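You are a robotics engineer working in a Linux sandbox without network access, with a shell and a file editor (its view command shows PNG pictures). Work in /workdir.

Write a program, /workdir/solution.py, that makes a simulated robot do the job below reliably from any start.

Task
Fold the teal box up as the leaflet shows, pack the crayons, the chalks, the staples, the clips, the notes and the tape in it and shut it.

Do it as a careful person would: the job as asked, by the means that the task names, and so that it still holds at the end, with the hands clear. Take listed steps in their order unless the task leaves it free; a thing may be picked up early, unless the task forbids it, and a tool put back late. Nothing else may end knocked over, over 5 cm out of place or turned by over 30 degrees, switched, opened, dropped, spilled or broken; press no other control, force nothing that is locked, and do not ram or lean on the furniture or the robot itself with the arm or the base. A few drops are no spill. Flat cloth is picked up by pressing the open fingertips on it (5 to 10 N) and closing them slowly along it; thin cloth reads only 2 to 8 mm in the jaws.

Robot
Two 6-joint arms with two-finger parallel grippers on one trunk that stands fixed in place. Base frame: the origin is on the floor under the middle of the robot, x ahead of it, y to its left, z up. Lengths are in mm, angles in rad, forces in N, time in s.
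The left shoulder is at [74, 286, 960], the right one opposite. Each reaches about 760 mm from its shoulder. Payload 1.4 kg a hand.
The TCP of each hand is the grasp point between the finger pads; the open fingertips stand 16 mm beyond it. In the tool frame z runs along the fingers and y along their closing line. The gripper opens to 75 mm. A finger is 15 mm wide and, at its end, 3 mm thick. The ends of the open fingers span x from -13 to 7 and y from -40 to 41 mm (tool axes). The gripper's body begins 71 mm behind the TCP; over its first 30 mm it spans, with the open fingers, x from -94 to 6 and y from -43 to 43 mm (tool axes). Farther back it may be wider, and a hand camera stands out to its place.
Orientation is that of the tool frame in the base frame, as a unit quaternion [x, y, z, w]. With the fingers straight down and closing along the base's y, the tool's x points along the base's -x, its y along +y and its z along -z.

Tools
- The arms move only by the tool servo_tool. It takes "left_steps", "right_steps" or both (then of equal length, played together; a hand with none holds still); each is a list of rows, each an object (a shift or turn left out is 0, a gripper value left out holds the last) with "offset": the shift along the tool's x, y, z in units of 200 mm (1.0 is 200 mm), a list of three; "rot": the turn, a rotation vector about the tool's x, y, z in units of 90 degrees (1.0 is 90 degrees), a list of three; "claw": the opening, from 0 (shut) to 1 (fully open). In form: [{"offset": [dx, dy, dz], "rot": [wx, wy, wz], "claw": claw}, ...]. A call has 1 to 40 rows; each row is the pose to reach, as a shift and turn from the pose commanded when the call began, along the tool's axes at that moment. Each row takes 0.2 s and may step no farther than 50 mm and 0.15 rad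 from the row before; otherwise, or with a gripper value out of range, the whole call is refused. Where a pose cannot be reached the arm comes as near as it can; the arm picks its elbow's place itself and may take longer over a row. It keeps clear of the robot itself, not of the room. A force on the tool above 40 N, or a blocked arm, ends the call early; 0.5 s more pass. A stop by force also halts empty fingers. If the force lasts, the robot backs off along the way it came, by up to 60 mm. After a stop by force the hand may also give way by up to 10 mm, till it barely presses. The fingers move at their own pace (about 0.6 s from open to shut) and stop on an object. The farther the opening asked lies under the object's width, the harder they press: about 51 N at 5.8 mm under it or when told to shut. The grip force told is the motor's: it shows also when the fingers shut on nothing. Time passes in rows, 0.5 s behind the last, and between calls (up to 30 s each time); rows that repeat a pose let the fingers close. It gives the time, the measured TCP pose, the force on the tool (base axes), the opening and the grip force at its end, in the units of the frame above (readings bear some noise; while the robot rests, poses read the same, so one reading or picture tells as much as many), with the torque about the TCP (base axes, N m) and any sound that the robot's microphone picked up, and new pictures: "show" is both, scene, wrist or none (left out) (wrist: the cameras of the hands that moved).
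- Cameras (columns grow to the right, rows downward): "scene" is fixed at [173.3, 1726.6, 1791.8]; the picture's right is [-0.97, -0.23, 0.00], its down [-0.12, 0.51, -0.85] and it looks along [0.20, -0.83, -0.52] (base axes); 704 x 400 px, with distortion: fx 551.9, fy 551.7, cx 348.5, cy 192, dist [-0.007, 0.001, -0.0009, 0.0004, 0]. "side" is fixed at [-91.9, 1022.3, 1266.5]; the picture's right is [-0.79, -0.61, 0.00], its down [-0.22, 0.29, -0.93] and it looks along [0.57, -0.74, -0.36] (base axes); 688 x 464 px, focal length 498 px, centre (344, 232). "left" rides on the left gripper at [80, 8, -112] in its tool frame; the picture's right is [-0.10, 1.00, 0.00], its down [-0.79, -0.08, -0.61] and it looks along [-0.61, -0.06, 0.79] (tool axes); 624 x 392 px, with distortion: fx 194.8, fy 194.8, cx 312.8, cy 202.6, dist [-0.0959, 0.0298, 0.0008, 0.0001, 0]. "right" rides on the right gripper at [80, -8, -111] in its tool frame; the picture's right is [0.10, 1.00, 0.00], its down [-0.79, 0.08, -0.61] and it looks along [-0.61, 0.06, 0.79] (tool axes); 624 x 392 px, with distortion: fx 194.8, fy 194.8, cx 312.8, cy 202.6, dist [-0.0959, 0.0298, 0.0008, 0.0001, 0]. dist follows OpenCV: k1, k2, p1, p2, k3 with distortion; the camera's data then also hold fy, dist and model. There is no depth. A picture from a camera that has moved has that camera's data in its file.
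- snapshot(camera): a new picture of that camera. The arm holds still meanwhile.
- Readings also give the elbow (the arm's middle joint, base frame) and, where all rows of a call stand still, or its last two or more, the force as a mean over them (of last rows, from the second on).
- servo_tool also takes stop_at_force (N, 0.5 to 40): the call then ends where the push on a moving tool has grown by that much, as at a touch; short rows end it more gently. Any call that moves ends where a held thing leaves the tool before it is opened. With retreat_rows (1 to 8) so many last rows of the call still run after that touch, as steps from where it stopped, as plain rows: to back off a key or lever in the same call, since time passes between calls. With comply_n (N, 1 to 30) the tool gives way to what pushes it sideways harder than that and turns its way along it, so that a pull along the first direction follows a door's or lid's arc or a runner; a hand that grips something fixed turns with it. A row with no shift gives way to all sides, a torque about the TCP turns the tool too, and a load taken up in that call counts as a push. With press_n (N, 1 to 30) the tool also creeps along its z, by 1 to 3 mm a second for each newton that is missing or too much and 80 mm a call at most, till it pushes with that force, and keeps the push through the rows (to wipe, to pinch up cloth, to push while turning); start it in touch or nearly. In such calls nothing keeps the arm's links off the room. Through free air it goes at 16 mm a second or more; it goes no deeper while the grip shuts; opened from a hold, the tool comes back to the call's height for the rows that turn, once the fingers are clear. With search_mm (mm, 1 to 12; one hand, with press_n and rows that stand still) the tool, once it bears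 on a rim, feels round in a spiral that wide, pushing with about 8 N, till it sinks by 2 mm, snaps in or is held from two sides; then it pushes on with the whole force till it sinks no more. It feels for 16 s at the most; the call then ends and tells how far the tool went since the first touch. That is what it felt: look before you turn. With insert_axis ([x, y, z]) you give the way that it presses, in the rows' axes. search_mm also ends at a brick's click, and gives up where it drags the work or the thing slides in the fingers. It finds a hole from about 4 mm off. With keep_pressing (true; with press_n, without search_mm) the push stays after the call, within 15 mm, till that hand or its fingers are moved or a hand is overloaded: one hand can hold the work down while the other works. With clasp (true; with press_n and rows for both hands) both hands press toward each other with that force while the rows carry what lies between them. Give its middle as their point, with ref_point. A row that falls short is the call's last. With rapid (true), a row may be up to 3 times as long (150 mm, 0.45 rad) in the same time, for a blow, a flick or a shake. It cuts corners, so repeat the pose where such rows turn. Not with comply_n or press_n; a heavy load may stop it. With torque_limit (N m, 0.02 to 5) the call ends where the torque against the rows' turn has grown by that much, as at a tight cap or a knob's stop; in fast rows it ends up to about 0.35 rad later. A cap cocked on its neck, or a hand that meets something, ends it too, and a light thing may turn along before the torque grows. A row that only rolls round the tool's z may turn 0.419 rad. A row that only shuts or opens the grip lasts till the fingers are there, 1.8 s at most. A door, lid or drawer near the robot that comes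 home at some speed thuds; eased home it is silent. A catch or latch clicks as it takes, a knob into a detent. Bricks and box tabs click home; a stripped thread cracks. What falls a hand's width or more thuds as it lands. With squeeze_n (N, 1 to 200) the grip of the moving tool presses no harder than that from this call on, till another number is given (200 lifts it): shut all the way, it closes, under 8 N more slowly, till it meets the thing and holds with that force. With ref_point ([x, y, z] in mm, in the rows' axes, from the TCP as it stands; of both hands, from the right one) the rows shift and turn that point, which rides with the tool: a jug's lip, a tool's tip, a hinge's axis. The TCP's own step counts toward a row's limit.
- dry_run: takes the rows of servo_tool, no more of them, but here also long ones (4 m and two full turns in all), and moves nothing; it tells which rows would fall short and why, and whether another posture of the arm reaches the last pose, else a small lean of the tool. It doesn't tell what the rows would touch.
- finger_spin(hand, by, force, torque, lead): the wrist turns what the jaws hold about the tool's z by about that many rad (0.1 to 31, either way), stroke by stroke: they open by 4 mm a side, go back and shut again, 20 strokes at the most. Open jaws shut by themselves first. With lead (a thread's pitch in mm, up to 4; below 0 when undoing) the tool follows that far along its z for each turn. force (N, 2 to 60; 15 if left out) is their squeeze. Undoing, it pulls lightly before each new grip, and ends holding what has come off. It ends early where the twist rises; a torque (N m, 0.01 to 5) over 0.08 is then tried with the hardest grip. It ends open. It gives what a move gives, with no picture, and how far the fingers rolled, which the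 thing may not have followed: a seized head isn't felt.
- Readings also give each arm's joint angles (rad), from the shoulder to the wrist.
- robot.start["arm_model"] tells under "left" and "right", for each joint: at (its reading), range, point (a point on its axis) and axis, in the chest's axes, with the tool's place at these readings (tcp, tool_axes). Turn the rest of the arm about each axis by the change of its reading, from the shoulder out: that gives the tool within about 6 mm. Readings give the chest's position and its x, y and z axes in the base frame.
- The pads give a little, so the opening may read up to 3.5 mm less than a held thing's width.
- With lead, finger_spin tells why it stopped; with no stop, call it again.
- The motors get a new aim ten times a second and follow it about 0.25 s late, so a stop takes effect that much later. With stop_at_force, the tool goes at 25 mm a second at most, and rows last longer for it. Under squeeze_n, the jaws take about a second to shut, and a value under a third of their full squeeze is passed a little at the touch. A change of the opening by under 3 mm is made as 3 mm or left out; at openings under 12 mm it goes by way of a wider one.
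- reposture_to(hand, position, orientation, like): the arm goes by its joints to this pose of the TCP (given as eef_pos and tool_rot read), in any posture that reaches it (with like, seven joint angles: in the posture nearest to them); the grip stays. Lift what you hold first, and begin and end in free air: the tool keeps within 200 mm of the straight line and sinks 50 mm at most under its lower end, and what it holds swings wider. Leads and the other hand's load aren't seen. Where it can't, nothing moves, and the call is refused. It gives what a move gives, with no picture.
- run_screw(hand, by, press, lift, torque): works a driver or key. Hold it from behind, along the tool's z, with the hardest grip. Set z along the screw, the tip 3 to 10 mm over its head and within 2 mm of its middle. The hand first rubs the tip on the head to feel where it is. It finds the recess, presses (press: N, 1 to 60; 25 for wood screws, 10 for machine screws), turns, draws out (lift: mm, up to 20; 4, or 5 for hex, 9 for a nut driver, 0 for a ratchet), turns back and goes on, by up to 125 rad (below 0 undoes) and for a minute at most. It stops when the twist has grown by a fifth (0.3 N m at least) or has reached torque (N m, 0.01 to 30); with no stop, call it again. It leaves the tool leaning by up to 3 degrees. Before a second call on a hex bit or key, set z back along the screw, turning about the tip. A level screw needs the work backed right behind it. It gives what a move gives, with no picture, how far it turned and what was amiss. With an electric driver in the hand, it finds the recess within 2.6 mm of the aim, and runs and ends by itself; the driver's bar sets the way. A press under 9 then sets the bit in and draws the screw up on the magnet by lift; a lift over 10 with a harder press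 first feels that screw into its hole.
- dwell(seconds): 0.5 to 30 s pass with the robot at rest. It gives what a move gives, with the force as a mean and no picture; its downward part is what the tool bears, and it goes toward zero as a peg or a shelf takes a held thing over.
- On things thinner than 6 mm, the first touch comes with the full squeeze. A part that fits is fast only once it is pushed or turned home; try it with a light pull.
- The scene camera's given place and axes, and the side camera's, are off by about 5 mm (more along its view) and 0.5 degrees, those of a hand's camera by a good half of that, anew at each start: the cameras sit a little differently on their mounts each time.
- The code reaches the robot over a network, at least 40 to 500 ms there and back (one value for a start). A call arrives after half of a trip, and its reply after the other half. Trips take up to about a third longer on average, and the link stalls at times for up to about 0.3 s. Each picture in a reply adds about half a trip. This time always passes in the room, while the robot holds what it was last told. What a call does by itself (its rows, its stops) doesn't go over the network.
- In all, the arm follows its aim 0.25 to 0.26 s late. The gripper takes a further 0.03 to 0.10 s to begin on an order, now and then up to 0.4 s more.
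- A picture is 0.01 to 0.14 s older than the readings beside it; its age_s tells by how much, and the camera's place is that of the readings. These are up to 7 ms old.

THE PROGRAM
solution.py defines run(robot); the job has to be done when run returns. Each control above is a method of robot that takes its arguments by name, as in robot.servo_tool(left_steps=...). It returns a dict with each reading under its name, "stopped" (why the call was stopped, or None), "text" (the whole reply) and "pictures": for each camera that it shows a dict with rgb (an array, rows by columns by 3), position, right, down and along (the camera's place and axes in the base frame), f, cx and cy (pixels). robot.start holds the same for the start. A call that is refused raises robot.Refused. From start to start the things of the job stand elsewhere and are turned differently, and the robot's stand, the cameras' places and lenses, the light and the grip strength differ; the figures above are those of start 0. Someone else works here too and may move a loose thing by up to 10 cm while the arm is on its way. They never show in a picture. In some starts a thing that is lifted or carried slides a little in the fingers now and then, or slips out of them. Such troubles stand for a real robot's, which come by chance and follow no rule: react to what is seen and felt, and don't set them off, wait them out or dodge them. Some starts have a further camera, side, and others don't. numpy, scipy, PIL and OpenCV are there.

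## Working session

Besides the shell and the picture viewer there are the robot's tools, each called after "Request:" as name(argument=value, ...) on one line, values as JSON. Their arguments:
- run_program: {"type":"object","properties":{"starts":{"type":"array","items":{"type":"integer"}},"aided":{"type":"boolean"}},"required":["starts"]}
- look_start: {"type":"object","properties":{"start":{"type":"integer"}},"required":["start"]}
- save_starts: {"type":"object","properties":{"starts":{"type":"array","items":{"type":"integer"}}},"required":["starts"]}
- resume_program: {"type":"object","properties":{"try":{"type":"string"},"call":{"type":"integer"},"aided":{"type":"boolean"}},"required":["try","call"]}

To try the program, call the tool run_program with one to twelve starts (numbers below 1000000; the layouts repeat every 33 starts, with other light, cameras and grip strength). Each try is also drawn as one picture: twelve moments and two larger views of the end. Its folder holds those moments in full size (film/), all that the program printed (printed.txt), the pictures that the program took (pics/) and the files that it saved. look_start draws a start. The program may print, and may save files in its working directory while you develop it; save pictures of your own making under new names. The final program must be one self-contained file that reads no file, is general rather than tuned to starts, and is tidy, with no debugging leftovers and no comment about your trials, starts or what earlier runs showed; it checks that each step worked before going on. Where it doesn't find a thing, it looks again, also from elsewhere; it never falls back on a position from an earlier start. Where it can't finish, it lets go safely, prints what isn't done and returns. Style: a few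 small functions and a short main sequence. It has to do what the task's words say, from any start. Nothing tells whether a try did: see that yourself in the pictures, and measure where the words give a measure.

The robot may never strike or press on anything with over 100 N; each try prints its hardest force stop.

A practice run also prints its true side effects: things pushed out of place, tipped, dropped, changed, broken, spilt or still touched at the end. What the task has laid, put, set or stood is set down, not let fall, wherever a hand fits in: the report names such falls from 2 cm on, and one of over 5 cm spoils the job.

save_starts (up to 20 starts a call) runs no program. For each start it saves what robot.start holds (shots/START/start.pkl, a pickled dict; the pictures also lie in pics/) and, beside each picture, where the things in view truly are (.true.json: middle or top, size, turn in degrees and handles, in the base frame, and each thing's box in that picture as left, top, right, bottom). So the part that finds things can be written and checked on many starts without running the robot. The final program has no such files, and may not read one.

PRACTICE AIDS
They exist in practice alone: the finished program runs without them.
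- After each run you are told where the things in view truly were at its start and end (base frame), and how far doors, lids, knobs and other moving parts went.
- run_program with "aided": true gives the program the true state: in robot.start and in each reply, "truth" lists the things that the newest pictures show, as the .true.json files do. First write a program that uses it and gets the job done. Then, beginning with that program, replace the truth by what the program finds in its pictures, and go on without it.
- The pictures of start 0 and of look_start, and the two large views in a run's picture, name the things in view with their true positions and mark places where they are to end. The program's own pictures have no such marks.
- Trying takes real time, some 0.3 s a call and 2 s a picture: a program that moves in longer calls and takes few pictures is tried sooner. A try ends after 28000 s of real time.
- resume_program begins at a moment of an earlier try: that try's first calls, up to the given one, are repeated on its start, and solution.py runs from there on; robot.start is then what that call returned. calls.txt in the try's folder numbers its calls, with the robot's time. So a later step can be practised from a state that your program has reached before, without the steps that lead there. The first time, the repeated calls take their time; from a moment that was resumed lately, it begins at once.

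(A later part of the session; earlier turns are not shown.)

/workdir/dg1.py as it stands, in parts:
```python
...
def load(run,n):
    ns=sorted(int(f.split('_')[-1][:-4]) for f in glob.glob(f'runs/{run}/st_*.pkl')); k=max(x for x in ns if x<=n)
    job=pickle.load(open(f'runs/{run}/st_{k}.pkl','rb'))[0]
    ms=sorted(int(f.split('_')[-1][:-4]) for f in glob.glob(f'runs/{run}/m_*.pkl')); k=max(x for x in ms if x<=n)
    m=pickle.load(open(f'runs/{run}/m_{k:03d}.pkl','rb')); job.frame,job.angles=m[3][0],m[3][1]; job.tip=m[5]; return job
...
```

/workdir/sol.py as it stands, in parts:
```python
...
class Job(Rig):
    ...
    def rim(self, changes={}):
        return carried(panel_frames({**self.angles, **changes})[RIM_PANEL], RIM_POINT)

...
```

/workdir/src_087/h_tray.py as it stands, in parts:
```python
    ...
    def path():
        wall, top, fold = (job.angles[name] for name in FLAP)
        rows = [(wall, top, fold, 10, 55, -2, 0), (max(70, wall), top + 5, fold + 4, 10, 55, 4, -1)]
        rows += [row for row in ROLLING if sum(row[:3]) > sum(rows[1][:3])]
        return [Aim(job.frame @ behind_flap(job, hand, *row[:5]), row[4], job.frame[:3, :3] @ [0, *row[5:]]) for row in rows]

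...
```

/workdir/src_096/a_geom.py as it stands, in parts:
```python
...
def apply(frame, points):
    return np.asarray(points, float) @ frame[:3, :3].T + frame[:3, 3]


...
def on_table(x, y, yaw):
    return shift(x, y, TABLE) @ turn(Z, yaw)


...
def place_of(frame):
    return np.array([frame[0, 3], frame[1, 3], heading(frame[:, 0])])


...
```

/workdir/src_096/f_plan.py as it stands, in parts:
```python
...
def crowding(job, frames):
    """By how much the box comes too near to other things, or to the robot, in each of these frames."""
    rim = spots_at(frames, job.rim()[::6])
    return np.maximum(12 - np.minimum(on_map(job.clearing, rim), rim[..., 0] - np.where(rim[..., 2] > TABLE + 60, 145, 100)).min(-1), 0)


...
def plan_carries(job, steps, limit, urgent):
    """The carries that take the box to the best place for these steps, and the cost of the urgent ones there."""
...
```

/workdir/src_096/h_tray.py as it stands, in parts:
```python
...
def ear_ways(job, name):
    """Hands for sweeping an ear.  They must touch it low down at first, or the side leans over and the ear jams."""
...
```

```bash
cd /workdir; sed -n 245,275p src/d_arm.py; cat src/e_look.py src/e_map.py
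```

```text
            last = {arm: command for arm, (command, _) in order.items()}
        for index in range(0, len(steps), 40):
            batch = steps[index:index + 40]
            reply = self.robot.servo_tool(**{arm.name + '_steps': arm.rows([step[arm] for step in batch]) for arm in last}, **options)
            self.note(reply)
            slipped = re.search(r'row (\d+).*held thing left', reply['text'])
            if slipped and not any(arm.load for arm in self.arms):
                held = {arm: (arm.command, arm.gap) for arm in self.arms}
                for arm in self.arms:
                    arm.command = arm.measured
                    self.anchor(arm)
                return self.send([{**held, **step} for step in steps[index + int(slipped[1]):] or [steps[-1]]], options)
            stopped = 'now the measured one' in reply['text']
            if stopped or 'out of reach' in reply['text']:
                for arm in self.arms if stopped else last:
                    arm.most_give = max(arm.most_give - 7 * (arm in last and 'blocked' in reply['text']), 70)
                    arm.margin = min(arm.margin + 8 * (arm in last and "robot's body" in reply['text']), 64)
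                    arm.restart(stopped)
                raise Stopped

    def anchor(self, arm):
        """Tell the arm its whole pose anew: after a stop it is not known exactly what it aims at."""
        self.note(self.robot.reposture_to(
            hand=arm.name, position=list(arm.command[:3, 3]), like=list(np.insert(arm.read, 2, 0)),
            orientation=list(Rotation.from_matrix(arm.command[:3, :3]).as_quat())))

    def move(self, arm, aims, step=25, **options):
        self.play({arm: arm.line(aims, step)}, **options)

    def wait(self, seconds):
        self.note(self.robot.dwell(seconds=seconds))
# ---------------------------------------------------------------- looking at the box

GLANCES = [(5, 0), (25, 0), (10, 60), (10, -60)]             # the hand's pitch and roll when it looks at the box


def placed(frame, aims):
    """Aims given in the box frame, for the box in this frame."""
    return [Aim(frame @ local, gap, frame[:3, :3] @ push) for local, gap, push in aims]


class Job(Rig):
    """The rig with what is known of the box and its surroundings."""

    def __init__(self, robot):
        super().__init__(robot)
        self.frame = on_table(400, 200, -90)
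        self.angles = dict.fromkeys(NAMES, 0.0)
        self.things, self.misfit = {}, np.zeros(len(NAMES))
        self.edge = self.clearing = self.airspace = None

    def holds(self, arm):
        """Whether an arm has a thing in its jaws."""
        return arm.load is not None and abs(arm.opening + 1 - THINGS[arm.load].size[1]) < 6

    def local(self, arm):
        """An arm's fingertips in the box frame."""
        return inv(self.frame) @ arm.tip()

    def panel(self, name, changes={}):
        """A panel's pose in the box frame, with some angles changed."""
        return panel_frames({**self.angles, **changes})[NAMES.index(name)]

    def rim(self, changes={}):
        return carried(panel_frames({**self.angles, **changes})[RIM_PANEL], RIM_POINT)

    def raised(self, but=(), changes={}):
        """Points on the rims of the panels that stand off the table, in the box frame."""
        wanted = (self.rim(changes)[:, 2] > 8) & ~np.isin(RIM_PANEL, [NAMES.index(name) for name in but])
        return np.vstack([-Z * 1e3, self.rim(changes)[wanted][::2]])

    def travel(self, arm, target, gap=None):
        """Go to a pose, by way of a height at which the hand clears the box unless it is near.  A load is kept low."""
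        def ends(height):
            return [shift(0, 0, max(TABLE + height - spot[2, 3], 0)) @ spot for spot in (arm.goal, target)]

        def is_clear(height):
            route = arm.tip(np.linspace(*map(arm.nearest, ends(height)), 16))
            return clearance(inv(self.frame) @ route, JAWS, self.rim()[::2]).min() > 25

        top = 0 if max(apart(arm.goal, target)) < 20 else int(max(self.rim()[:, 2].max(), 40)) + 35
        start, end = ends(next(filter(is_clear, range(85, top, 15) if arm.load else ()), top))
        self.play({arm: arm.line([Aim(start)], 35) + arm.swing(end, gap) + arm.line([Aim(target)], 35)})

    def aims(self, poses, gap=None, down=0):
        return [Aim(self.frame @ local, gap, -down * Z) for local in poses]

    def placed(self, aims):
        return placed(self.frame, aims)

    def from_shoulder(self, arm, point, pitch=0, roll=0):
        """The pose in the box frame at a point of it, leaning away from the arm's shoulder."""
        return pointing(point, heading(point - apply(inv(self.frame), arm.shoulder)), pitch, roll)


def measure(job, arm, view, guesses=({},), scores=0, tilt=1.0):
    """Fit the box to a view, which adds to the scores of the guesses at its angles; gives them if it shows well."""
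    pivot, place, unsure = job.local(arm)[:3, 3], place_of(job.frame), list(guesses[0])
    loose = {name: 4 if name in unsure else 2 for name in NAMES if name in unsure or 4 < abs(job.angles[name]) != 90}
    for patch in (patch for name in THINGS for patch in patches(view, name)):
        view.hide(patch, 4)
    for widely in (False, True):
        if widely:
            around = itertools.product(range(-120, 121, 30), range(-120, 121, 30), range(-36, 37, 12))
            place = search_box([view], job.angles, place + np.array(list(around)))[0]
        frame = fit_box(view, on_table(*place), job.angles, {}, (24, 16, 8), pivot, tilt, unsure)[0]
        frame, angles, _, _ = fit_box(view, frame, job.angles, loose, (8, 4), pivot, tilt, unsure)
        total = scores + (evidence(view, frame, angles, guesses) if unsure else np.zeros(1))
        angles.update(guesses[total.argmax()])
        frame, angles, spread, share = fit_box(view, on_table(*place_of(frame)), angles, loose, (8, 6, 4, 2), pivot, tilt)
        wrong, seen = Coverage(view, frame, angles).mismatch(angles)
        if share - 4 * wrong / seen > 0.55 and spread[3:6].max() < max(4, pivot[2] / 30):
            job.frame, job.angles = frame, angles
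            return total
    panels, _, pixels, normals = visible_rim(view, inv(view.pose) @ frame @ panel_frames(angles))
    job.misfit += np.bincount(panels, 1.0 - 2 * teal_edges(view, pixels, normals, 2)[1], len(NAMES))


def viewpoint(job, arm, guesses, visited):
    """A new pose of the hand from which much of the box shows, and the rim of the panel in question tells its angle."""
    name = next(iter(guesses[0]), 'floor')
    middle = job.rim()[np.isin(RIM_PANEL, NAMES.index(name))].mean(0) * [0.8, 0.8, 0]
    height = max(job.rim(guess)[:, 2].max() for guess in (guesses[0], guesses[len(guesses) // 2], guesses[-1])) + 60
    poses = job.frame @ np.array([job.from_shoulder(arm, middle + [x, y, max(height, 140 + 12 * len(visited))], pitch, roll)
                                  for x in (-90, 0, 90) for y in (-90, 0, 90) for pitch, roll in GLANCES])
    bent = panel_frames({**job.angles, name: job.angles[name] + 8 * (name != 'floor')})

    def worth(hand):
        camera, eye = inv(hand @ arm.mount) @ job.frame, apply(inv(job.frame) @ hand, arm.mount[:3, 3])
        panels, flat, pixels, normals = visible_rim(arm.lens, camera @ panel_frames(job.angles))
        shifts = abs(((arm.lens.project(carried((camera @ bent)[panels], flat)) - pixels) * normals).sum(1))
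        likeness = max([(unit(eye - middle) @ unit(before - middle)) for before in visited], default=0)
        return (np.sqrt(np.minimum(shifts[panels == NAMES.index(name)] / 4, 1).sum()) + 0.3 * np.sqrt(len(panels))
                - apart(arm.goal, hand)[1] / 100 - 60 * max(likeness - 0.88, 0)), eye

    hardship = strain(arm.room(poses)) + 3 * intrusion(job, poses)
    best = max(poses[hardship <= hardship.min() + 6], key=lambda hand: worth(hand)[0])
    visited.append(worth(best)[1])
    return best


def examine(job, arm, guesses=({},), patient=True):
    """Look from one place after another till the pictures agree on a guess at the box's angles; tells whether it showed."""
    scores, shown, visited, before = np.zeros(len(guesses)), 0, [], dict(job.angles)
    firsts = np.array([next(iter(guess.values()), 0) for guess in guesses])
    job.angles.update(guesses[len(guesses) // 2])
    job.misfit = np.zeros(len(NAMES))
    for index in range(6):
        attempt(job, job.travel, arm, viewpoint(job, arm, guesses, visited))
        total = measure(job, arm, job.picture(arm), guesses, scores)
        if total is not None:
            scores, shown = total, shown + 1
            rivals = scores[abs(firsts - firsts[scores.argmax()]) > 10]
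            trace(job, None, f'evidence {firsts[scores.argmax()]:.0f} by {scores.max() - rivals.max(initial=-999):.0f}')
            if not len(rivals) or shown > 1 and scores.max() - rivals.max() > 44 - 12 * shown:
                return True
        elif index == 2 and patient and not shown:
            name = NAMES[job.misfit[1:].argmax() + 1]
            if examine(job, arm, outcomes(job, name, -48 * ('ear' in name), 108), False) and name in guesses[0]:
                return True
    job.angles = job.angles if shown else before
    return shown > 0


def outcomes(job, name, low, high):
    """Guesses at a panel's angle.  A side that was pressed far over has pushed its unfolded ears outward."""
    ears = [ear for ear in NAMES if PANELS[ear][0] == name and name in SIDES and job.angles[ear] < 8]
    return [{name: angle, **dict.fromkeys(ears, splay)} for angle in np.arange(low, high + 1, 4.0)
            for splay in ((0, -12, -24, -36, -48) if ears and angle > 74 else (0,))]


def look(job, arm):
    """Measure the box from where the hand is, or else from above; tells by how much it was off there."""
    here, before = arm.goal[:3, 3], job.frame
    require(measure(job, arm, job.picture(arm)) is not None or examine(job, arm), 'the box was lost from sight')
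    return norm(apply(job.frame @ inv(before), here) - here)


def hover(job, arm, local, gap, height=60):
    """Bring the hand over a pose in the box frame, measuring the box from there till it stays put."""
    for _ in range(4):
        job.travel(arm, job.frame @ shift(0, 0, height) @ local, gap)
        if look(job, arm) < 12:
            return job.travel(arm, job.frame @ shift(0, 0, height) @ local, gap)
    raise Failed('the box does not lie still')


def park(job, arm):
    if apart(arm.goal, arm.parked)[0] > 20:
        job.travel(arm, arm.parked)


def recover(job):
    """After a stop: let go, raise the hands that are near the box, apart if need be, and tell each arm its pose anew."""
    def move(arm, *aims):
        with contextlib.suppress(Stopped):
            job.move(arm, aims, squeeze_n=GRIP if job.holds(arm) else 200)

    for arm in job.arms:
        move(arm, *[Aim(None, 0 if job.holds(arm) else min(arm.opening + 25, JAWS))] * 3)
    for aside, arm in itertools.product((0, 0.4, 1), job.arms):
        rise, away = TABLE + 150 - arm.goal[2, 3], unit((arm.goal - job.other(arm).goal)[:3, 3] * [1, 1, 0])
        if rise > 10:
            move(arm, Aim(shift(*rise * (Z + aside * away)) @ arm.goal))
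    for arm in job.arms:
        try:
            job.anchor(arm)
        except job.robot.Refused:
            with contextlib.suppress(Stopped, job.robot.Refused):
                park(job, arm)
                job.anchor(arm)


def attempt(job, step, *details):
    """Do a step; if a move of it is cut short, get the hands free."""
    try:
        step(*details)
    except Stopped:
        recover(job)


def find_blank(job):
    """Find the flat blank in the first pictures, or else in new ones from above the table."""
    pictures = job.robot.start['pictures']
    views = [arm.view(pictures[arm.name]) for arm in job.arms]
    views += [View(picture) for name, picture in pictures.items() if name not in ('left', 'right')]
    places = list(itertools.product(range(250, 650, 50), range(-400, 500, 50), range(0, 360, 20)))
    for yaw in (-25, 0, -50, None):
        place, cover = search_box(views, job.angles, places)
        if cover > 0.4:
            job.frame = on_table(*place)
            return
        if yaw is not None:
            job.travel(job.left, pointing(job.left.shoulder + apply(turn(Z, yaw), [330, 0, 40]), yaw, 25))
            views = [job.picture(job.left)]
    raise Failed('the box was not found')


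def calibrate(job, reach):
    """Learn both cameras' mounts and both arms' joint offsets from pictures of the flat blank, taken within a reach."""
    seen = []
    for arm, side in zip(job.arms, (1, -1)):
        views = []
        for back, height, pitch, roll in ((0, 170, 15, 0), (20, 110, 10, 60), (0, 100, 40, 10), (60, 120, 10, -60)):
            point = np.maximum(job.frame[:3, 3], [400, -np.inf, 0]) + Z * height
            inward = (arm.shoulder - point) * [1, 1, 0]
            short = max(norm(inward) - reach, 0)
            point = apply(inv(job.frame), point + (back + short) * unit(inward))
            job.travel(arm, job.frame @ job.from_shoulder(arm, point, pitch, roll * side / (1 + short / 250)), JAWS)
            views.append(job.picture(arm))
            if measure(job, arm, views[-1], tilt=4) is not None:
                seen.append((arm, arm.read, inv(job.frame) @ views[-1].pose, place_of(job.frame)))
                job.frame = on_table(*place_of(job.frame))
        arm.fit_mount(views)
        park(job, arm)
    if any(sum(sight[0] is arm for sight in seen) < 2 for arm in job.arms):
        return False

    def misses(x):
        job.left.offsets, job.right.offsets = x[:6] / 20, x[6:12] / 20
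        pairs = [(arm.tip(read), on_table(*x[12:]) @ camera @ inv(arm.mount)) for arm, read, camera, _ in seen]
        return np.concatenate([x[:12]] + [np.r_[(a - b)[:3, 3], 200 * rotvec(a[:3, :3] @ b[:3, :3].T)] for a, b in pairs])

    best = least_squares(misses, np.r_[np.zeros(12), seen[0][3]], loss='soft_l1', f_scale=2).x
    job.frame, worst = on_table(*best[12:]), abs(misses(best)[12:]).max()
    for arm in job.arms:
        arm.goal = arm.tip(arm.joints)
    return worst < 6
# ---------------------------------------------------------------- the table

MAP_CORNER, MAP_CELL, MAP_SHAPE = np.array([0, -600]), 4, (250, 350)
MAP_POINTS = np.dstack([*np.indices(MAP_SHAPE) * MAP_CELL + MAP_CORNER[:, None, None], np.full(MAP_SHAPE, TABLE)])
HAND_SPOTS = [(-44, 0, -185), (-60, 0, -115), (80, 0, -130), (-30, 0, -70)]


def survey(job):
    """Pictures of the whole table, from high above it."""
    views = []
    for arm, looks in ((job.left, ((40, 25), (0, 0), (-15, 30))), (job.right, ((30, 0), (10, 30), (-20, 20)))):
        for yaw, pitch in looks:
            job.travel(arm, pointing(arm.shoulder + apply(turn(Z, yaw), [260 + 3 * pitch, 0, 40]), yaw, pitch), JAWS)
            views.append(job.picture(arm))
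        park(job, arm)
    return views


def bare(view):
    """Where a picture shows something like the bare table: grey, bright and smooth."""
    shade = cv2.GaussianBlur(np.log(view.value + 0.1), (0, 0), 1.2)
    return (view.colour < 0.1) & (view.value > 0.6) & (np.hypot(*np.gradient(shade)) < 0.017)


def poll(views, masks):
    """For each spot of the table, the views' votes for and against its lying in their masks; near ones weigh most."""
    votes = np.zeros(MAP_SHAPE)
    for view, mask in zip(views, masks):
        points = apply(inv(view.pose), MAP_POINTS)
        weight = (unit(points)[..., 2] > 0.45) / norm(points, axis=-1) ** 2
        votes += weight * sample(np.where(mask, 1.0, -1.0) * view.clear, view.project(points), 0)
    return votes


def distances(mask):
    """How far each spot of the table is from those in a mask."""
    return cv2.distanceTransform(np.uint8(~mask), cv2.DIST_L2, 5) * MAP_CELL


def map_table(job, views):
    """Find the table's front edge, and how far each spot is from all that stands round the box and from the leaflet."""
    votes = poll(views, map(bare, views))
    off_card = distances(owners(apply(inv(job.frame), MAP_POINTS).reshape(-1, 3)).reshape(MAP_SHAPE) < 255)
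    share = ((votes > 0) & (off_card > 14)).sum(1) / np.maximum(((votes != 0) & (off_card > 14)).sum(1), 20)
    job.edge = MAP_POINTS[np.argmax(np.convolve(share > 0.5, np.ones(10), 'valid') == 10), 0, 0] - MAP_CELL
    free = (votes > 0) | (off_card <= 14) | (MAP_POINTS[..., 0] < job.edge + 28)
    free = distances(distances(~free) > 28) <= 28
    free = distances(distances(free) > 10) > 10
    parts = cv2.connectedComponents(np.uint8(free), connectivity=4)[1]
    drawings = distances((poll(views, [view.teal for view in views]) > 0) & (off_card > 35) & (MAP_POINTS[..., 0] > job.edge))
    job.clearing, job.airspace = distances(parts != parts[0, 0]), distances((parts != parts[0, 0]) & (drawings < 160))


def on_map(image, points):
    return map_coordinates(image, np.moveaxis(points[..., :2] - MAP_CORNER, -1, 0) / MAP_CELL, order=1, mode='nearest')


def intrusion(job, poses):
    """By how much the hand comes too near to the leaflet, which leans back, in each of these poses."""
    balls = spots_at(poses, HAND_SPOTS)
    return np.maximum([105, 65, 50, 55] - on_map(job.airspace, balls - 0.45 * X * (balls[..., 2:] - TABLE)), 0).max(-1)
```

```bash
cd /workdir; awk '/#### [0-9]+ pack_all/,/#### [0-9]+ shut_lid/' runs/096_start11/log.txt | cut -c1-220 | grep -v '^   locate' | awk '/pack tape/,/^==/' | head -80; cat runs/096_start11/printed.txt; ls runs/096_start11 | grep -v -E '^(k_|m_|st_)'
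```

```text
#### 769 pack tape
   left choose 4
779 touch [ 1.7 -3.1 10.9] l [ 112.9 -240.5   27.6] F [-3.2  4.5  8.4] o 66.9 rfe:90 fw:89 wt:90 iw:90 rs:91 lfe:90 rbe:97 box 354,70,741 8 t0
  ! 782 ['stopped in row 14 (left hand): the held thing left the tool; the commanded pose is now the measured one']
#### 782 recover
   left choose 4
#### 790 seek tape
   left choose 0
819 touch [-1.9 -3.7 22.5] l [65.7 40.6 23.7] F [-1.7  3.6 16.3] o 66.9 rbe:89 rs:91 bw:30 rfe:90 iw:90 rlw:103 wt:90 fw:89 box 354,70,741 8 t0
   left choose 1
830 touch [-1.3 -2.3 21.5] l [81.8 43.6 24.3] F [-5.   3.8 20.3] o 66.6 rbe:93 rs:91 bw:29 rlw:103 rfe:90 iw:90 wt:90 box 353,64,741 5 t0
   left choose 2
841 touch [-3.6 -0.1  6.7] l [60.6 34.8  7.8] F [-2.6  0.5 10.6] o 66.6 rbe:93 rs:89 bw:29 rfe:90 iw:90 wt:90 fw:89 lbe:94 box 355,64,741 5 t0
   left choose 32
852 touch [ 8.1 -2.2 21.7] l [69.4 40.6 24.1] F [-6.9  1.9 18.3] o 66.6 rbe:92 rs:89 bw:29 rfe:90 rlw:103 iw:90 wt:90 box 356,64,741 5 t0
   left choose 1
863 touch [-0.7 -2.5 23. ] l [89.  36.8 25.9] F [-5.1  4.1 20.5] o 66.6 rbe:82 rs:89 bw:28 rfe:90 rlw:103 iw:90 wt:90 box 357,64,741 5 t0
   left choose 0
874 touch [-5.1  0.6  7.1] l [68.7 27.4  8.3] F [-3.8  1.4 10.7] o 66.6 rbe:95 rs:89 bw:27 rfe:90 iw:90 wt:90 fw:89 lbe:94 box 363,61,741 4 t0
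== 876 
get_beari:46 fold_side:235 fold_fron:327 lock_wall:367 fold_back:663 pack_all:876 shut_lid:931 1745s stops 4 BAD 1
The box is folded, packed and shut.
calls.txt
film
film.png
log.txt
pics
printed.txt
solution.py
```

```bash
cd /workdir; awk '/#### [0-9]+ pack tape/,/^==/' runs/096_start11/log.txt | cut -c1-200 | head -70; ls runs/096_start11/k_8* runs/096_start11/k_7[789]*; cat mont.py; sed -n '775,822p' runs/096_start11/calls.txt | cut -c1-200
```

```text
#### 769 pack tape
   left choose 4
   locate tape 2.3 [ 486. -148.   48.] [2.3]
   locate tape 2.4 [ 489. -147.  136.] [2.4]
779 touch [ 1.7 -3.1 10.9] l [ 112.9 -240.5   27.6] F [-3.2  4.5  8.4] o 66.9 rfe:90 fw:89 wt:90 iw:90 rs:91 lfe:90 rbe:97 box 354,70,741 8 t0
  ! 782 ['stopped in row 14 (left hand): the held thing left the tool; the commanded pose is now the measured one']
#### 782 recover
   left choose 4
   locate tape inf None []
#### 790 seek tape
   locate tape 1.8 [401. 122.   8.] [1.8 2.8 6.1]
   left choose 0
   locate tape 2.0 [409. 120.  -3.] [2.]
   locate tape 2.2 [411. 122. 120.] [2.2]
819 touch [-1.9 -3.7 22.5] l [65.7 40.6 23.7] F [-1.7  3.6 16.3] o 66.9 rbe:89 rs:91 bw:30 rfe:90 iw:90 rlw:103 wt:90 fw:89 box 354,70,741 8 t0
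   left choose 1
   locate tape 4.3 [423. 124.  66.] [4.3]
   locate tape 4.2 [423. 126. -47.] [4.2]
830 touch [-1.3 -2.3 21.5] l [81.8 43.6 24.3] F [-5.   3.8 20.3] o 66.6 rbe:93 rs:91 bw:29 rlw:103 rfe:90 iw:90 wt:90 box 353,64,741 5 t0
   left choose 2
   locate tape 4.4 [406. 109. 118.] [4.4]
   locate tape 4.3 [408. 112.  44.] [ 4.3 15.5]
841 touch [-3.6 -0.1  6.7] l [60.6 34.8  7.8] F [-2.6  0.5 10.6] o 66.6 rbe:93 rs:89 bw:29 rfe:90 iw:90 wt:90 fw:89 lbe:94 box 355,64,741 5 t0
   left choose 32
   locate tape 4.7 [403. 121.   7.] [4.7]
   locate tape 4.5 [403. 121.  25.] [4.5]
852 touch [ 8.1 -2.2 21.7] l [69.4 40.6 24.1] F [-6.9  1.9 18.3] o 66.6 rbe:92 rs:89 bw:29 rfe:90 rlw:103 iw:90 wt:90 box 356,64,741 5 t0
   left choose 1
   locate tape 4.1 [434. 121.  -2.] [4.1]
   locate tape 4.1 [431. 120. -39.] [4.1]
863 touch [-0.7 -2.5 23. ] l [89.  36.8 25.9] F [-5.1  4.1 20.5] o 66.6 rbe:82 rs:89 bw:28 rfe:90 rlw:103 iw:90 wt:90 box 357,64,741 5 t0
   left choose 0
   locate tape 5.4 [415. 100. -17.] [5.4]
   locate tape 4.5 [419. 105.  70.] [4.5]
874 touch [-5.1  0.6  7.1] l [68.7 27.4  8.3] F [-3.8  1.4 10.7] o 66.6 rbe:95 rs:89 bw:27 rfe:90 iw:90 wt:90 fw:89 lbe:94 box 363,61,741 4 t0
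== 876 
runs/096_start11/k_779_left.jpg
runs/096_start11/k_819_left.jpg
runs/096_start11/k_830_left.jpg
runs/096_start11/k_841_left.jpg
runs/096_start11/k_852_left.jpg
runs/096_start11/k_863_left.jpg
runs/096_start11/k_874_left.jpg
runs/096_start11/k_880_right.jpg
runs/096_start11/k_883_right.jpg
runs/096_start11/k_890_left.jpg
runs/096_start11/k_892_left.jpg
runs/096_start11/k_894_left.jpg
runs/096_start11/k_899_right.jpg
import sys,glob,cv2,numpy as np
d=(glob.glob('/workdir/runs/'+sys.argv[1])+sorted(glob.glob('/workdir/runs/'+sys.argv[1]+'*'))[-1:])[0]; pat=sys.argv[2] if len(sys.argv)>2 else 'k_*'; n=int(sys.argv[3]) if len(sys.argv)>3 else 3; sc=float(sys.argv[4]) if len(sys.argv)>4 else 1
fs=sorted(sum((glob.glob(d+'/'+p+'.[pj][np]g') for p in pat.split(',')),[])); ims=[cv2.resize(cv2.imread(f),(int(624*sc),int(392*sc)),interpolation=cv2.INTER_AREA if sc<1 else cv2.INTER_CUBIC) for f in fs]
while len(ims)%n: ims.append(ims[0]*0)
cv2.imwrite('/workdir/v/a.png',np.vstack([np.hstack(ims[i:i+n]) for i in range(0,len(ims),n)])); print(d,len(fs))
775 1627.6 s dwell
776 1627.6 s snapshot
777 1629.7 s servo_tool
778 1632.7 s servo_tool
779 1632.8 s snapshot
780 1637.5 s servo_tool
781 1638.9 s servo_tool
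782 1643.2 s servo_tool
783 1644.4 s servo_tool
784 1645.6 s servo_tool
785 1646.8 s servo_tool
786 1647.6 s reposture_to
787 1648.4 s reposture_to
788 1653.2 s servo_tool
789 1654.3 s dwell
790 1654.4 s snapshot
791 1660.4 s servo_tool
792 1661.4 s dwell
793 1661.7 s snapshot
794 1664.2 s servo_tool
795 1665.3 s dwell
796 1665.4 s snapshot
797 1667.8 s servo_tool
798 1668.9 s dwell
799 1669.0 s snapshot
800 1672.4 s servo_tool
801 1676.0 s servo_tool
802 1677.1 s dwell
803 1677.2 s snapshot
804 1679.5 s servo_tool
805 1680.6 s dwell
806 1680.6 s snapshot
807 1683.0 s servo_tool
808 1684.1 s dwell
809 1684.1 s snapshot
810 1686.3 s servo_tool
811 1690.7 s servo_tool
812 1691.8 s dwell
813 1691.9 s snapshot
814 1693.2 s servo_tool
815 1694.3 s dwell
816 1694.4 s snapshot
817 1696.4 s servo_tool
818 1699.5 s servo_tool
819 1699.6 s snapshot
820 1707.1 s servo_tool
821 1708.9 s servo_tool
822 1712.2 s servo_tool
```

```bash
cd /workdir; ls runs/096_start11/pics | awk -F_ '$1>=776 && $1<=876' | grep png | tr '\n' ' '; python3 mont.py 096_start11 'pics/816_*,pics/819_*,pics/827_*,pics/838_*,pics/841_*,pics/871_*' 3 1
```

```text
777_right.png 780_right.png 785_right.png 789_right.png 793_right.png 796_right.png 799_right.png 805_right.png 809_right.png 813_right.png 816_right.png 819_right.png 824_right.png 828_right.png 832_right.png 836_left.png 839_left.png 842_left.png 854_left.png 857_left.png 860_left.png 863_left.png 867_right.png 870_right.png 873_right.png /workdir/runs/096_start11 2
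```

```bash
cd /workdir; python3 mont.py 096_start11 'k_819_*,k_830_*,k_841_*,k_852_*,k_863_*,k_874_*' 3 1; ls runs/096_start11/pics | grep png | tail -60 | tr '\n' ' '; grep -n snapshot runs/096_start11/calls.txt | awk '$1+0>=770 && $1+0<=880' | wc -l;  grep -c snapshot runs/096_start11/calls.txt; ls runs/096_start11/pics/*.png | wc -l
```

```text
/workdir/runs/096_start11 6
785_right.png 789_right.png 793_right.png 796_right.png 799_right.png 805_right.png 809_right.png 813_right.png 816_right.png 819_right.png 824_right.png 828_right.png 832_right.png 836_left.png 839_left.png 842_left.png 854_left.png 857_left.png 860_left.png 863_left.png 867_right.png 870_right.png 873_right.png 877_left.png 880_left.png 883_left.png 888_left.png 891_left.png 894_left.png 900_left.png 903_left.png 906_left.png 911_left.png 914_left.png 917_left.png 922_left.png 925_left.png 928_left.png 933_left.png 936_left.png 939_left.png 946_right.png 949_right.png 956_left.png 958_left.png 960_left.png 964_right.png 965_right.png 969_right.png 970_right.png 972_right.png 974_right.png 976_right.png 978_right.png 980_right.png 983_right.png 984_right.png 988_left.png 995_right.png 998_right.png 29
231
235
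```

View /workdir/v/a.png

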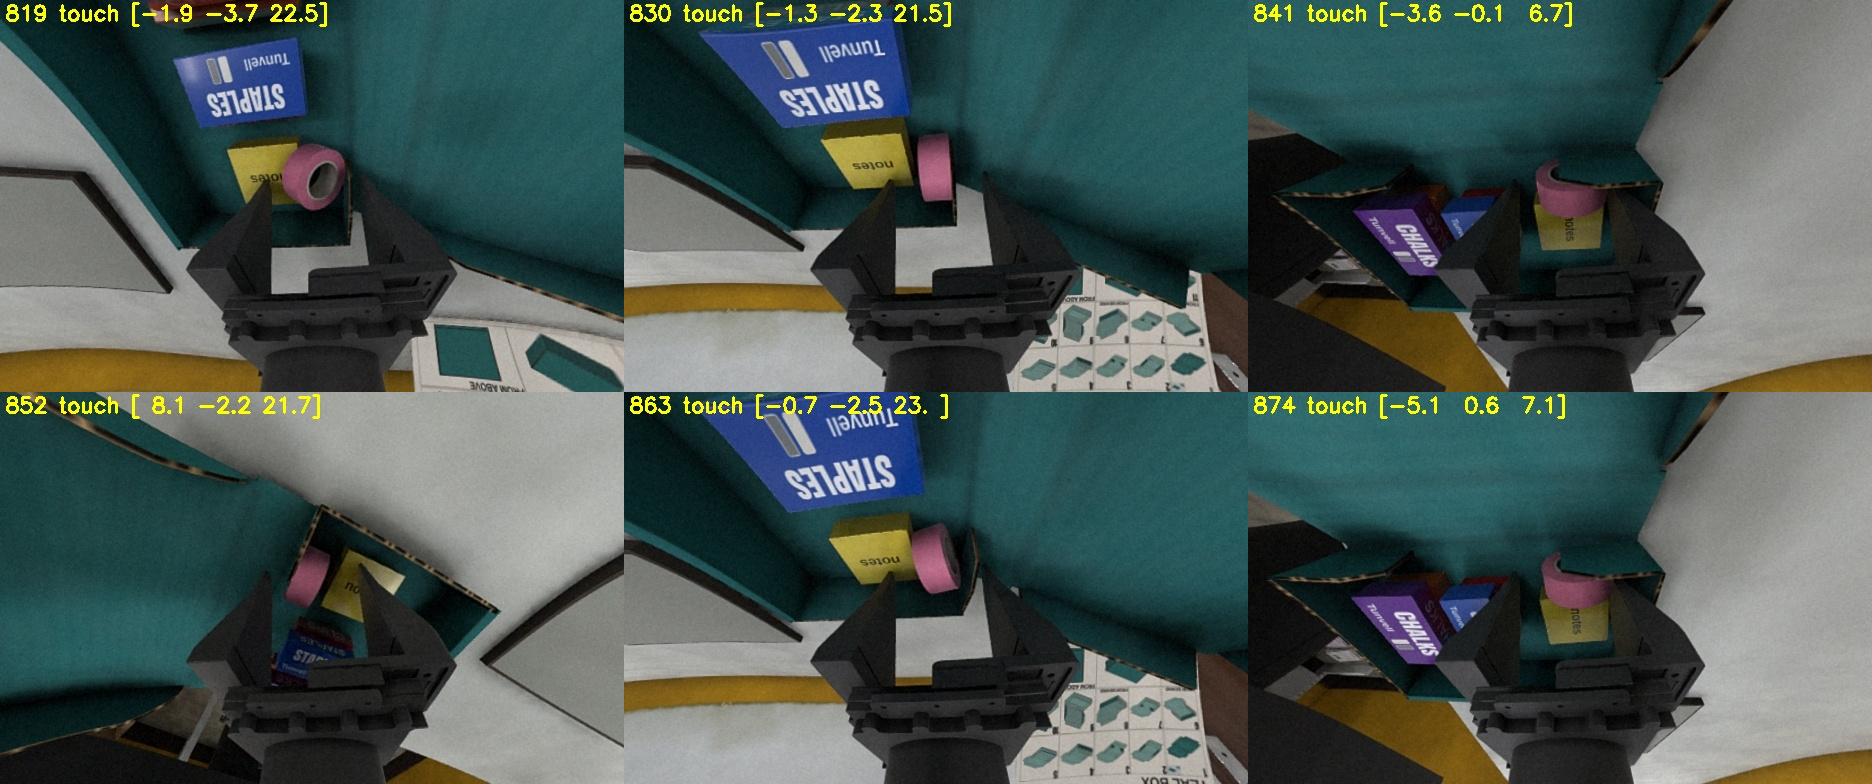

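```bash
cd /workdir; for d in runs/09[0-6]_start* runs/08[5-9]_start*; do [ -f $d/log.txt ] || continue; n=$(awk '/#### [0-9]+ pack_all/,/#### [0-9]+ shut_lid/' $d/log.txt | grep -c '#### [0-9]* pack '); s=$(awk '/#### [0-9]+ pack_all/,/#### [0-9]+ shut_lid/' $d/log.txt | grep -E 'held thing left' | cut -c1-40 | tr '\n' ' '); t=$(awk '/#### [0-9]+ pack_all/,/#### [0-9]+ shut_lid/' $d/log.txt | grep -c ' touch '); [ $n -gt 0 ] && echo $d packs $n touches $t $s; done
```

```text
runs/093_start20 packs 6 touches 6
runs/093_start26 packs 2 touches 10
runs/093_start28 packs 6 touches 6
runs/093_start33 packs 6 touches 6
runs/093_start34 packs 6 touches 6 ! 872 ['stopped in row 4 (left hand):
runs/093_start37 packs 6 touches 6
runs/093_start42 packs 6 touches 6
runs/093_start47 packs 6 touches 6
runs/093_start50 packs 6 touches 5
runs/094_start12 packs 6 touches 6
runs/094_start24 packs 6 touches 6
runs/094_start25 packs 6 touches 6
runs/094_start31 packs 6 touches 6
runs/094_start33 packs 6 touches 7 ! 1075 ['stopped in row 5 (right hand)
runs/094_start42 packs 6 touches 5
runs/094_start50 packs 6 touches 6
runs/094_start63 packs 6 touches 6
runs/094_start7 packs 6 touches 6
runs/096_start10 packs 6 touches 6
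runs/096_start11 packs 6 touches 12 ! 782 ['stopped in row 14 (left hand):
runs/096_start13 packs 6 touches 6
runs/096_start14 packs 6 touches 6
runs/096_start18 packs 6 touches 6
runs/096_start19 packs 6 touches 6
runs/096_start21 packs 6 touches 6
runs/096_start59 packs 6 touches 16 ! 783 ['stopped in row 5 (left hand):
runs/096_start6 packs 6 touches 7
runs/096_start96 packs 6 touches 6
runs/087_start8 packs 6 touches 7 ! 920 ['heard: thud', 'stopped in row
runs/089_start3 packs 6 touches 6
runs/089_start5 packs 6 touches 7 ! 923 ['heard: thud', 'stopped in row
runs/089_start9 packs 6 touches 6
```

```bash
cd /workdir; cat runs/096_start21/printed.txt; grep -nE '^####|stopped|arrange' runs/096_start21/log.txt | cut -c1-190
```

```text
get_beari:46 fold_side:227 fold_fron:322 lock_wall:389 fold_back:748 pack_all:907 shut_lid:959 1922s stops 8 BAD 3
The box is folded, packed and shut.
1:#### 0 get_bearings
17:#### 46 fold_sides
18:#### 46 crease left side
39:#### 83 crease left side
40:#### 83 crease left side
55:  ! 112 ['stopped in row 7 (left hand): the held thing left the tool; the commanded pose is now the measured one']
62:#### 126 crease right side
85:#### 166 crease right side
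89:  ! 173 ['stopped in row 13 (left hand): the force on the tool passed its limit at 40 N (the readings are from after the stop); the commanded pose is now the me']
90:#### 173 recover
110:  ! 213 ['stopped in row 12 (left hand): the held thing left the tool; the commanded pose is now the measured one']
118:#### 227 fold_front
119:#### 227 fold_ear left front ear
130:#### 254 fold_ear right front ear
131:   left arrange 202 -> [411. 160. 122.] [12.] hops [(np.int32(0), 10)]
133:  ! 262 ['stopped in row 19 (left hand): the held thing left the tool; the commanded pose is now the measured one']
145:#### 295 raise_wall front wall
146:   left arrange 366 -> [ 400.  279. -176.] [ 4. 17.] hops [(np.int32(0), 8)]
158:#### 322 lock_wall
159:#### 322 roll_flap
190:#### 389 fold_back
191:#### 389 fold_ear left back ear
192:   left arrange 969 -> [ 331.  159. -103.] [14.] hops [(np.int32(0), 9)]
206:#### 425 fold_ear right back ear
207:   left arrange 80 -> [406. 102.  48.] [22.] hops [(np.int32(0), 8), (np.int32(0), 6)]
221:#### 469 crease left wing
222:   left arrange 416 -> [510.  99.  62.] [ 4.  1. 54.] hops [(np.int32(1), 5)]
245:#### 517 crease left wing
256:#### 537 crease right wing
271:  ! 565 ['stopped in row 4 (left hand): the force on the tool passed its limit at 40 N (the readings are from after the stop); the commanded pose is now the mea']
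272:#### 565 recover
283:  ! 586 ['stopped in row 2 (left hand): the force on the tool passed its limit at 40 N (the readings are from after the stop); the commanded pose is now the mea']
284:#### 586 recover
295:  ! 607 ['stopped in row 1 (left hand): the force on the tool passed its limit at 40 N (the readings are from after the stop); the commanded pose is now the mea']
296:#### 607 recover
305:  ! 625 ['stopped in row 2 (left hand): the force on the tool passed its limit at 40 N (the readings are from after the stop); the commanded pose is now the mea']
306:#### 625 recover
323:#### 655 crease right wing
334:#### 675 crease tuck
335:   left arrange 70 -> [439. 100.  18.] [0.] hops [(np.int32(0), 4)]
358:#### 722 crease tuck
359:#### 722 raise_wall back wall
360:   left arrange 99 -> [ 387.  285. -177.] [32.] hops [(np.int32(0), 12)]
372:#### 748 pack_all
373:   left arrange 1000 -> [333.  50.   4.] [16.  2.  1.  7.  2.  0.  8.] hops [(np.int32(0), 14)]
376:#### 759 pack crayons
386:#### 785 pack clips
395:#### 807 pack notes
405:#### 832 pack chalks
415:#### 857 pack staples
426:#### 882 pack tape
437:#### 907 shut_lid
440:#### 911 lower_lid
```

View /workdir/runs/096_start21/film.png

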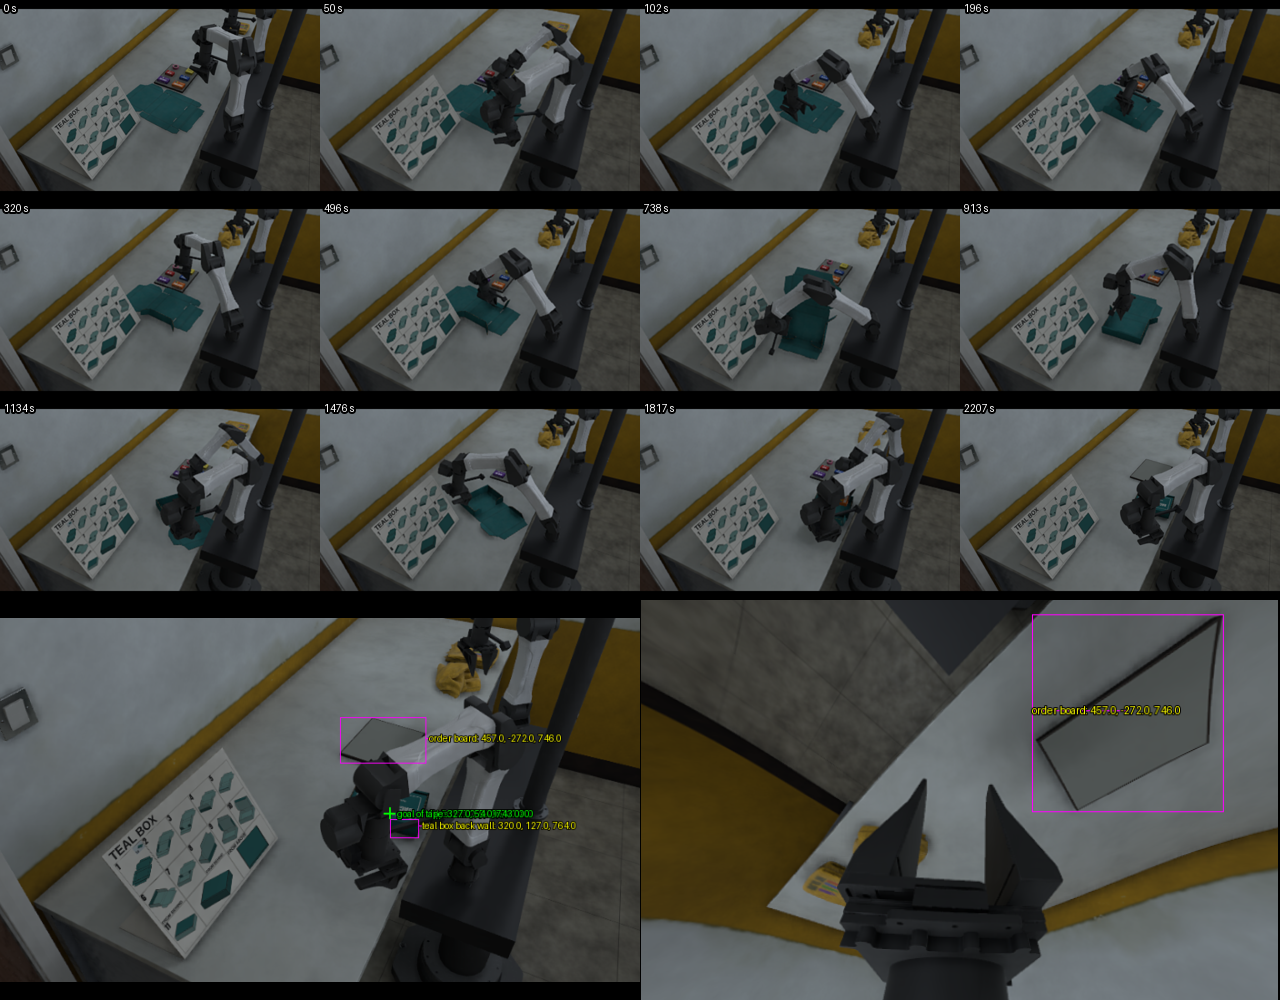

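```bash
cd /workdir; sed -n 118,157p runs/096_start21/log.txt | cut -c1-200; python3 - <<'E'
import pickle,glob,sys
sys.path.insert(0,'.')
from dbg import *
import re
last=None
for f in sorted(glob.glob('runs/096_start21/m_*.pkl')):
    d=pickle.load(open(f,'rb')); T=d[4]
    b=T.get('order board')
    if b:
        c=(tuple(np.round(b['centre'])),round(b['yaw']))
        if c!=last: print(f,c); last=c
E
sed -n 254,270p runs/096_start21/calls.txt
```

```text
#### 227 fold_front
#### 227 fold_ear left front ear
   left choose hold [55. 42.  3.] cost 21 17
231 seer ok 0.97/0.01 d[-1.2  2.2 -3.5] rs:96 rfe:-45 rbe:-45 ls:99 lfe:-44 lbe:-44 | rs:97 rbe:-45 rfe:-45 fw:1 ls:97 box 449,171,741 -101 t0
237 seel ok 0.68/0.01 d[-1.2 -1.3 -1.2] rs:96 rfe:-45 rbe:-45 ls:96 lfe:-44 lbe:-44 | rs:97 lfe:-45 rbe:-45 ls:97 rfe:-45 fw:1 box 449,171,741 -101 t0
240 ear 160 [-0.6  0.2 -0.8] [ 0.7 -0.2 -0.6] l [-88.1 -30.9  25.1] F [ 0.4 -2.1  0.6] o 0.0 lfe:159 ls:86 rs:97 rbe:-45 lbe:-45 box 449,171,741 -101 t0
244 side l [-109.9  -47.2   32. ] F [-4.7  0.4 -0.9] o 0.0 lfe:94 ls:94 rs:97 rbe:-45 lbe:-45 box 449,171,741 -101 t0
251 seer ok 0.96/0.01 d[ 2.1  0.4 -0.5] rs:96 rfe:-45 rbe:-45 ls:94 lfe:92 lbe:-44 | rfe:-45 lfe:94 rs:97 ls:94 rbe:-45 box 449,171,741 -101 t0
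   evidence 92 by 13
254 seer ok 0.97/0.01 d[ 2.5 -0.9 -0.8] rs:96 rfe:-46 rbe:-45 ls:94 lfe:93 lbe:-44 | rfe:-45 lfe:94 rs:97 ls:94 rbe:-45 box 449,171,741 -101 t0
   evidence 92 by 27
== 254 
#### 254 fold_ear right front ear
   left arrange 202 -> [411. 160. 122.] [12.] hops [(np.int32(0), 10)]
258 seel ok 0.88/0.02 d[ 0.9 -0.   0.2] rs:98 rfe:-46 rbe:-45 ls:94 lfe:93 lbe:-44 | ls:94 lbe:-45 lfe:94 box 449,171,741 -101 t0
  ! 262 ['stopped in row 19 (left hand): the held thing left the tool; the commanded pose is now the measured one']
268 seel ok 0.85/0.01 d[13.4 -0.   2.2] rs:98 rfe:-45 rbe:-45 ls:94 lfe:94 lbe:-44 | ls:94 lbe:-45 lfe:94 box 413,170,741 126 t0
   left choose hold [-55.  42.   3.] cost 6 3
272 seer ok 0.92/0.01 d[ 0.   2.1 -2.7] rs:97 rfe:-44 rbe:-45 ls:94 lfe:95 lbe:-44 | ls:94 lbe:-45 lfe:94 rs:97 box 413,170,741 126 t0
278 seel ok 0.96/0.01 d[ 2.8 -1.6 -2.6] rs:95 rfe:-44 rbe:-45 ls:95 lfe:95 lbe:-44 | ls:94 rfe:-44 lbe:-45 rs:97 lfe:94 box 413,170,741 126 t0
281 ear 280 [ 0.3  0.1 -1. ] [-0.2  1.   0.1] l [ 96.9 -26.9  20. ] F [-1.6 -2.3  0.1] o 0.0 rfe:169 rs:90 ls:94 lbe:-45 lfe:94 rbe:-45 box 413,170,741 126 t0
285 side l [108.8 -48.2  35.4] F [4.6 1.4 0.7] o 0.0 rfe:99 rs:92 ls:94 lbe:-45 lfe:94 rbe:-45 box 413,170,741 126 t0
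292 seer ok 0.94/0.01 d[-0.3  2.1  5.7] rs:93 rfe:102 rbe:-44 ls:94 lfe:96 lbe:-44 | ls:94 lfe:94 lbe:-45 rs:92 rfe:99 rbe:-45 box 413,170,742 126 t0
   evidence 104 by 16
295 seer ok 0.91/0.01 d[ 1.4 -1.6  0.2] rs:93 rfe:102 rbe:-44 ls:94 lfe:97 lbe:-44 | ls:94 lbe:-45 lfe:94 rs:92 rfe:99 rbe:-45 box 413,170,742 126 t0
   evidence 104 by 25
== 295 
#### 295 raise_wall front wall
   left arrange 366 -> [ 400.  279. -176.] [ 4. 17.] hops [(np.int32(0), 8)]
299 seel ok 0.96/0.01 d[-0.1 -0.8  2.4] rs:92 rfe:100 rbe:-44 ls:95 lfe:96 lbe:-44 | ls:94 lfe:94 lbe:-45 rfe:99 box 413,170,742 126 t0
306 seel ok 0.95/0.01 d[-3.8  0.9  0. ] rs:93 rfe:99 rbe:-44 ls:96 lfe:95 lbe:-44 | ls:93 lfe:93 lbe:-45 rfe:99 box 385,288,741 -175 t0
   left choose 5
309 seel ok 0.91/0.02 d[ 1.1 -4.2  2. ] rs:93 rfe:98 rbe:-44 ls:96 lfe:95 lbe:-44 | ls:93 lfe:93 lbe:-45 rfe:99 box 385,288,741 -175 t0
314 tip l [-100.5  -79.5   21.5] F [2.4 0.8 6.9] o 2.0 lfe:94 ls:94 fw:69 wt:1 iw:1 lbe:-45 bw:-1 rfe:97 box 376,339,811 -175 t69
319 seel ok 0.94/0.01 d[-2.2  4.8 -3.5] fw:33 rs:90 rfe:99 rbe:-43 ls:96 lfe:95 lbe:-45 | rs:92 rbe:-45 rfe:97 fw:34 wt:1 iw:1 lfe:94 box 379,290,742 -175 t0
   evidence 32 by 60
322 seel ok 0.89/0.02 d[-2.5 -0.3  0.5] fw:35 rs:92 rfe:96 rbe:-43 ls:94 lfe:93 lbe:-44 | iw:1 wt:1 lfe:94 fw:34 ls:94 rfe:97 rs:92 box 379,290,742 -175 t0
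   evidence 36 by 195
== 322 
== 322 fold_front
runs/096_start21/m_049.pkl ((np.float64(524.0), np.float64(-166.0), np.float64(746.0)), -4)
runs/096_start21/m_272.pkl ((np.float64(457.0), np.float64(-272.0), np.float64(746.0)), -4)
254 576.7 s snapshot
255 594.9 s servo_tool
256 598.5 s servo_tool
257 599.8 s dwell
258 600.1 s snapshot
259 602.0 s servo_tool
260 604.2 s servo_tool
261 606.8 s servo_tool
262 611.7 s servo_tool
263 612.7 s reposture_to
264 613.7 s reposture_to
265 616.9 s servo_tool
266 619.7 s servo_tool
267 621.0 s dwell
268 621.3 s snapshot
269 630.5 s servo_tool
270 636.6 s servo_tool
```

```bash
cd /workdir; export OMP_NUM_THREADS=1 OPENBLAS_NUM_THREADS=1; cat > t_route.py <<'E'
import sys; sys.path.insert(0,'.')
from dbg import *
job,n,T=pickle.load(open('runs/096_start21/st_254.pkl','rb'))
sol.trace=lambda *a:None
c,th=plan_carries(job,[ear_ways(job,'right front ear')],25,1)
im=cv2.cvtColor(np.uint8(np.clip(job.clearing*3+(job.clearing>0)*80,0,255)),cv2.COLOR_GRAY2BGR); im=cv2.resize(im,None,fx=4,fy=4,interpolation=cv2.INTER_NEAREST)
def px(p): return (int(p[1]+600),int(p[0]))
b=T['order board']; print(b)
for q in apply(on_table(*b['centre'][:2],b['yaw']),[(x*b['size'][0]/2,y*b['size'][1]/2,0) for x in(-1,1) for y in (-1,1)]): cv2.circle(im,px(q),4,(0,0,255),-1)
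for arm,grip,route in c:
    print(arm.name,grip.round(1))
    for i,f in enumerate(route):
        print(place_of(f).round(),crowding(job,f[None]))
        for q in apply(f,job.rim()[::2]): cv2.circle(im,px(q),1,(255-25*i,25*i,0),-1)
cv2.imwrite('v/a.png',im[100:900,200:1300])
E
python3 t_route.py; ls runs/096_start21/film
```

```text
{'name': 'order board', 'centre': [524.0, -166.0, 746.0], 'size': [210.0, 260.0, 12.0], 'yaw': -4.0, 'tilt': 0, 'foot_top_z': [740.0, 752.0]}
left [[   0.    -1.    -0.1 -105.1]
 [  -1.     0.     0.    25. ]
 [   0.     0.1   -1.    18.9]
 [   0.     0.     0.     1. ]]
[ 461.  160. -103.] [12.]
[ 436.  160. -118.] [12.]
[ 436.  160. -133.] [12.]
[ 411.  160. -148.] [12.]
[ 411.  160. -163.] [12.]
[ 411.  160. -178.] [12.]
[411. 160. 167.] [12.]
[411. 160. 152.] [12.]
[411. 160. 137.] [2.6]
[411. 160. 122.] [0.]
00_0s.png
01_50s.png
02_102s.png
03_196s.png
04_320s.png
05_496s.png
06_738s.png
07_913s.png
08_1134s.png
09_1476s.png
10_1817s.png
11_2207s.png
```

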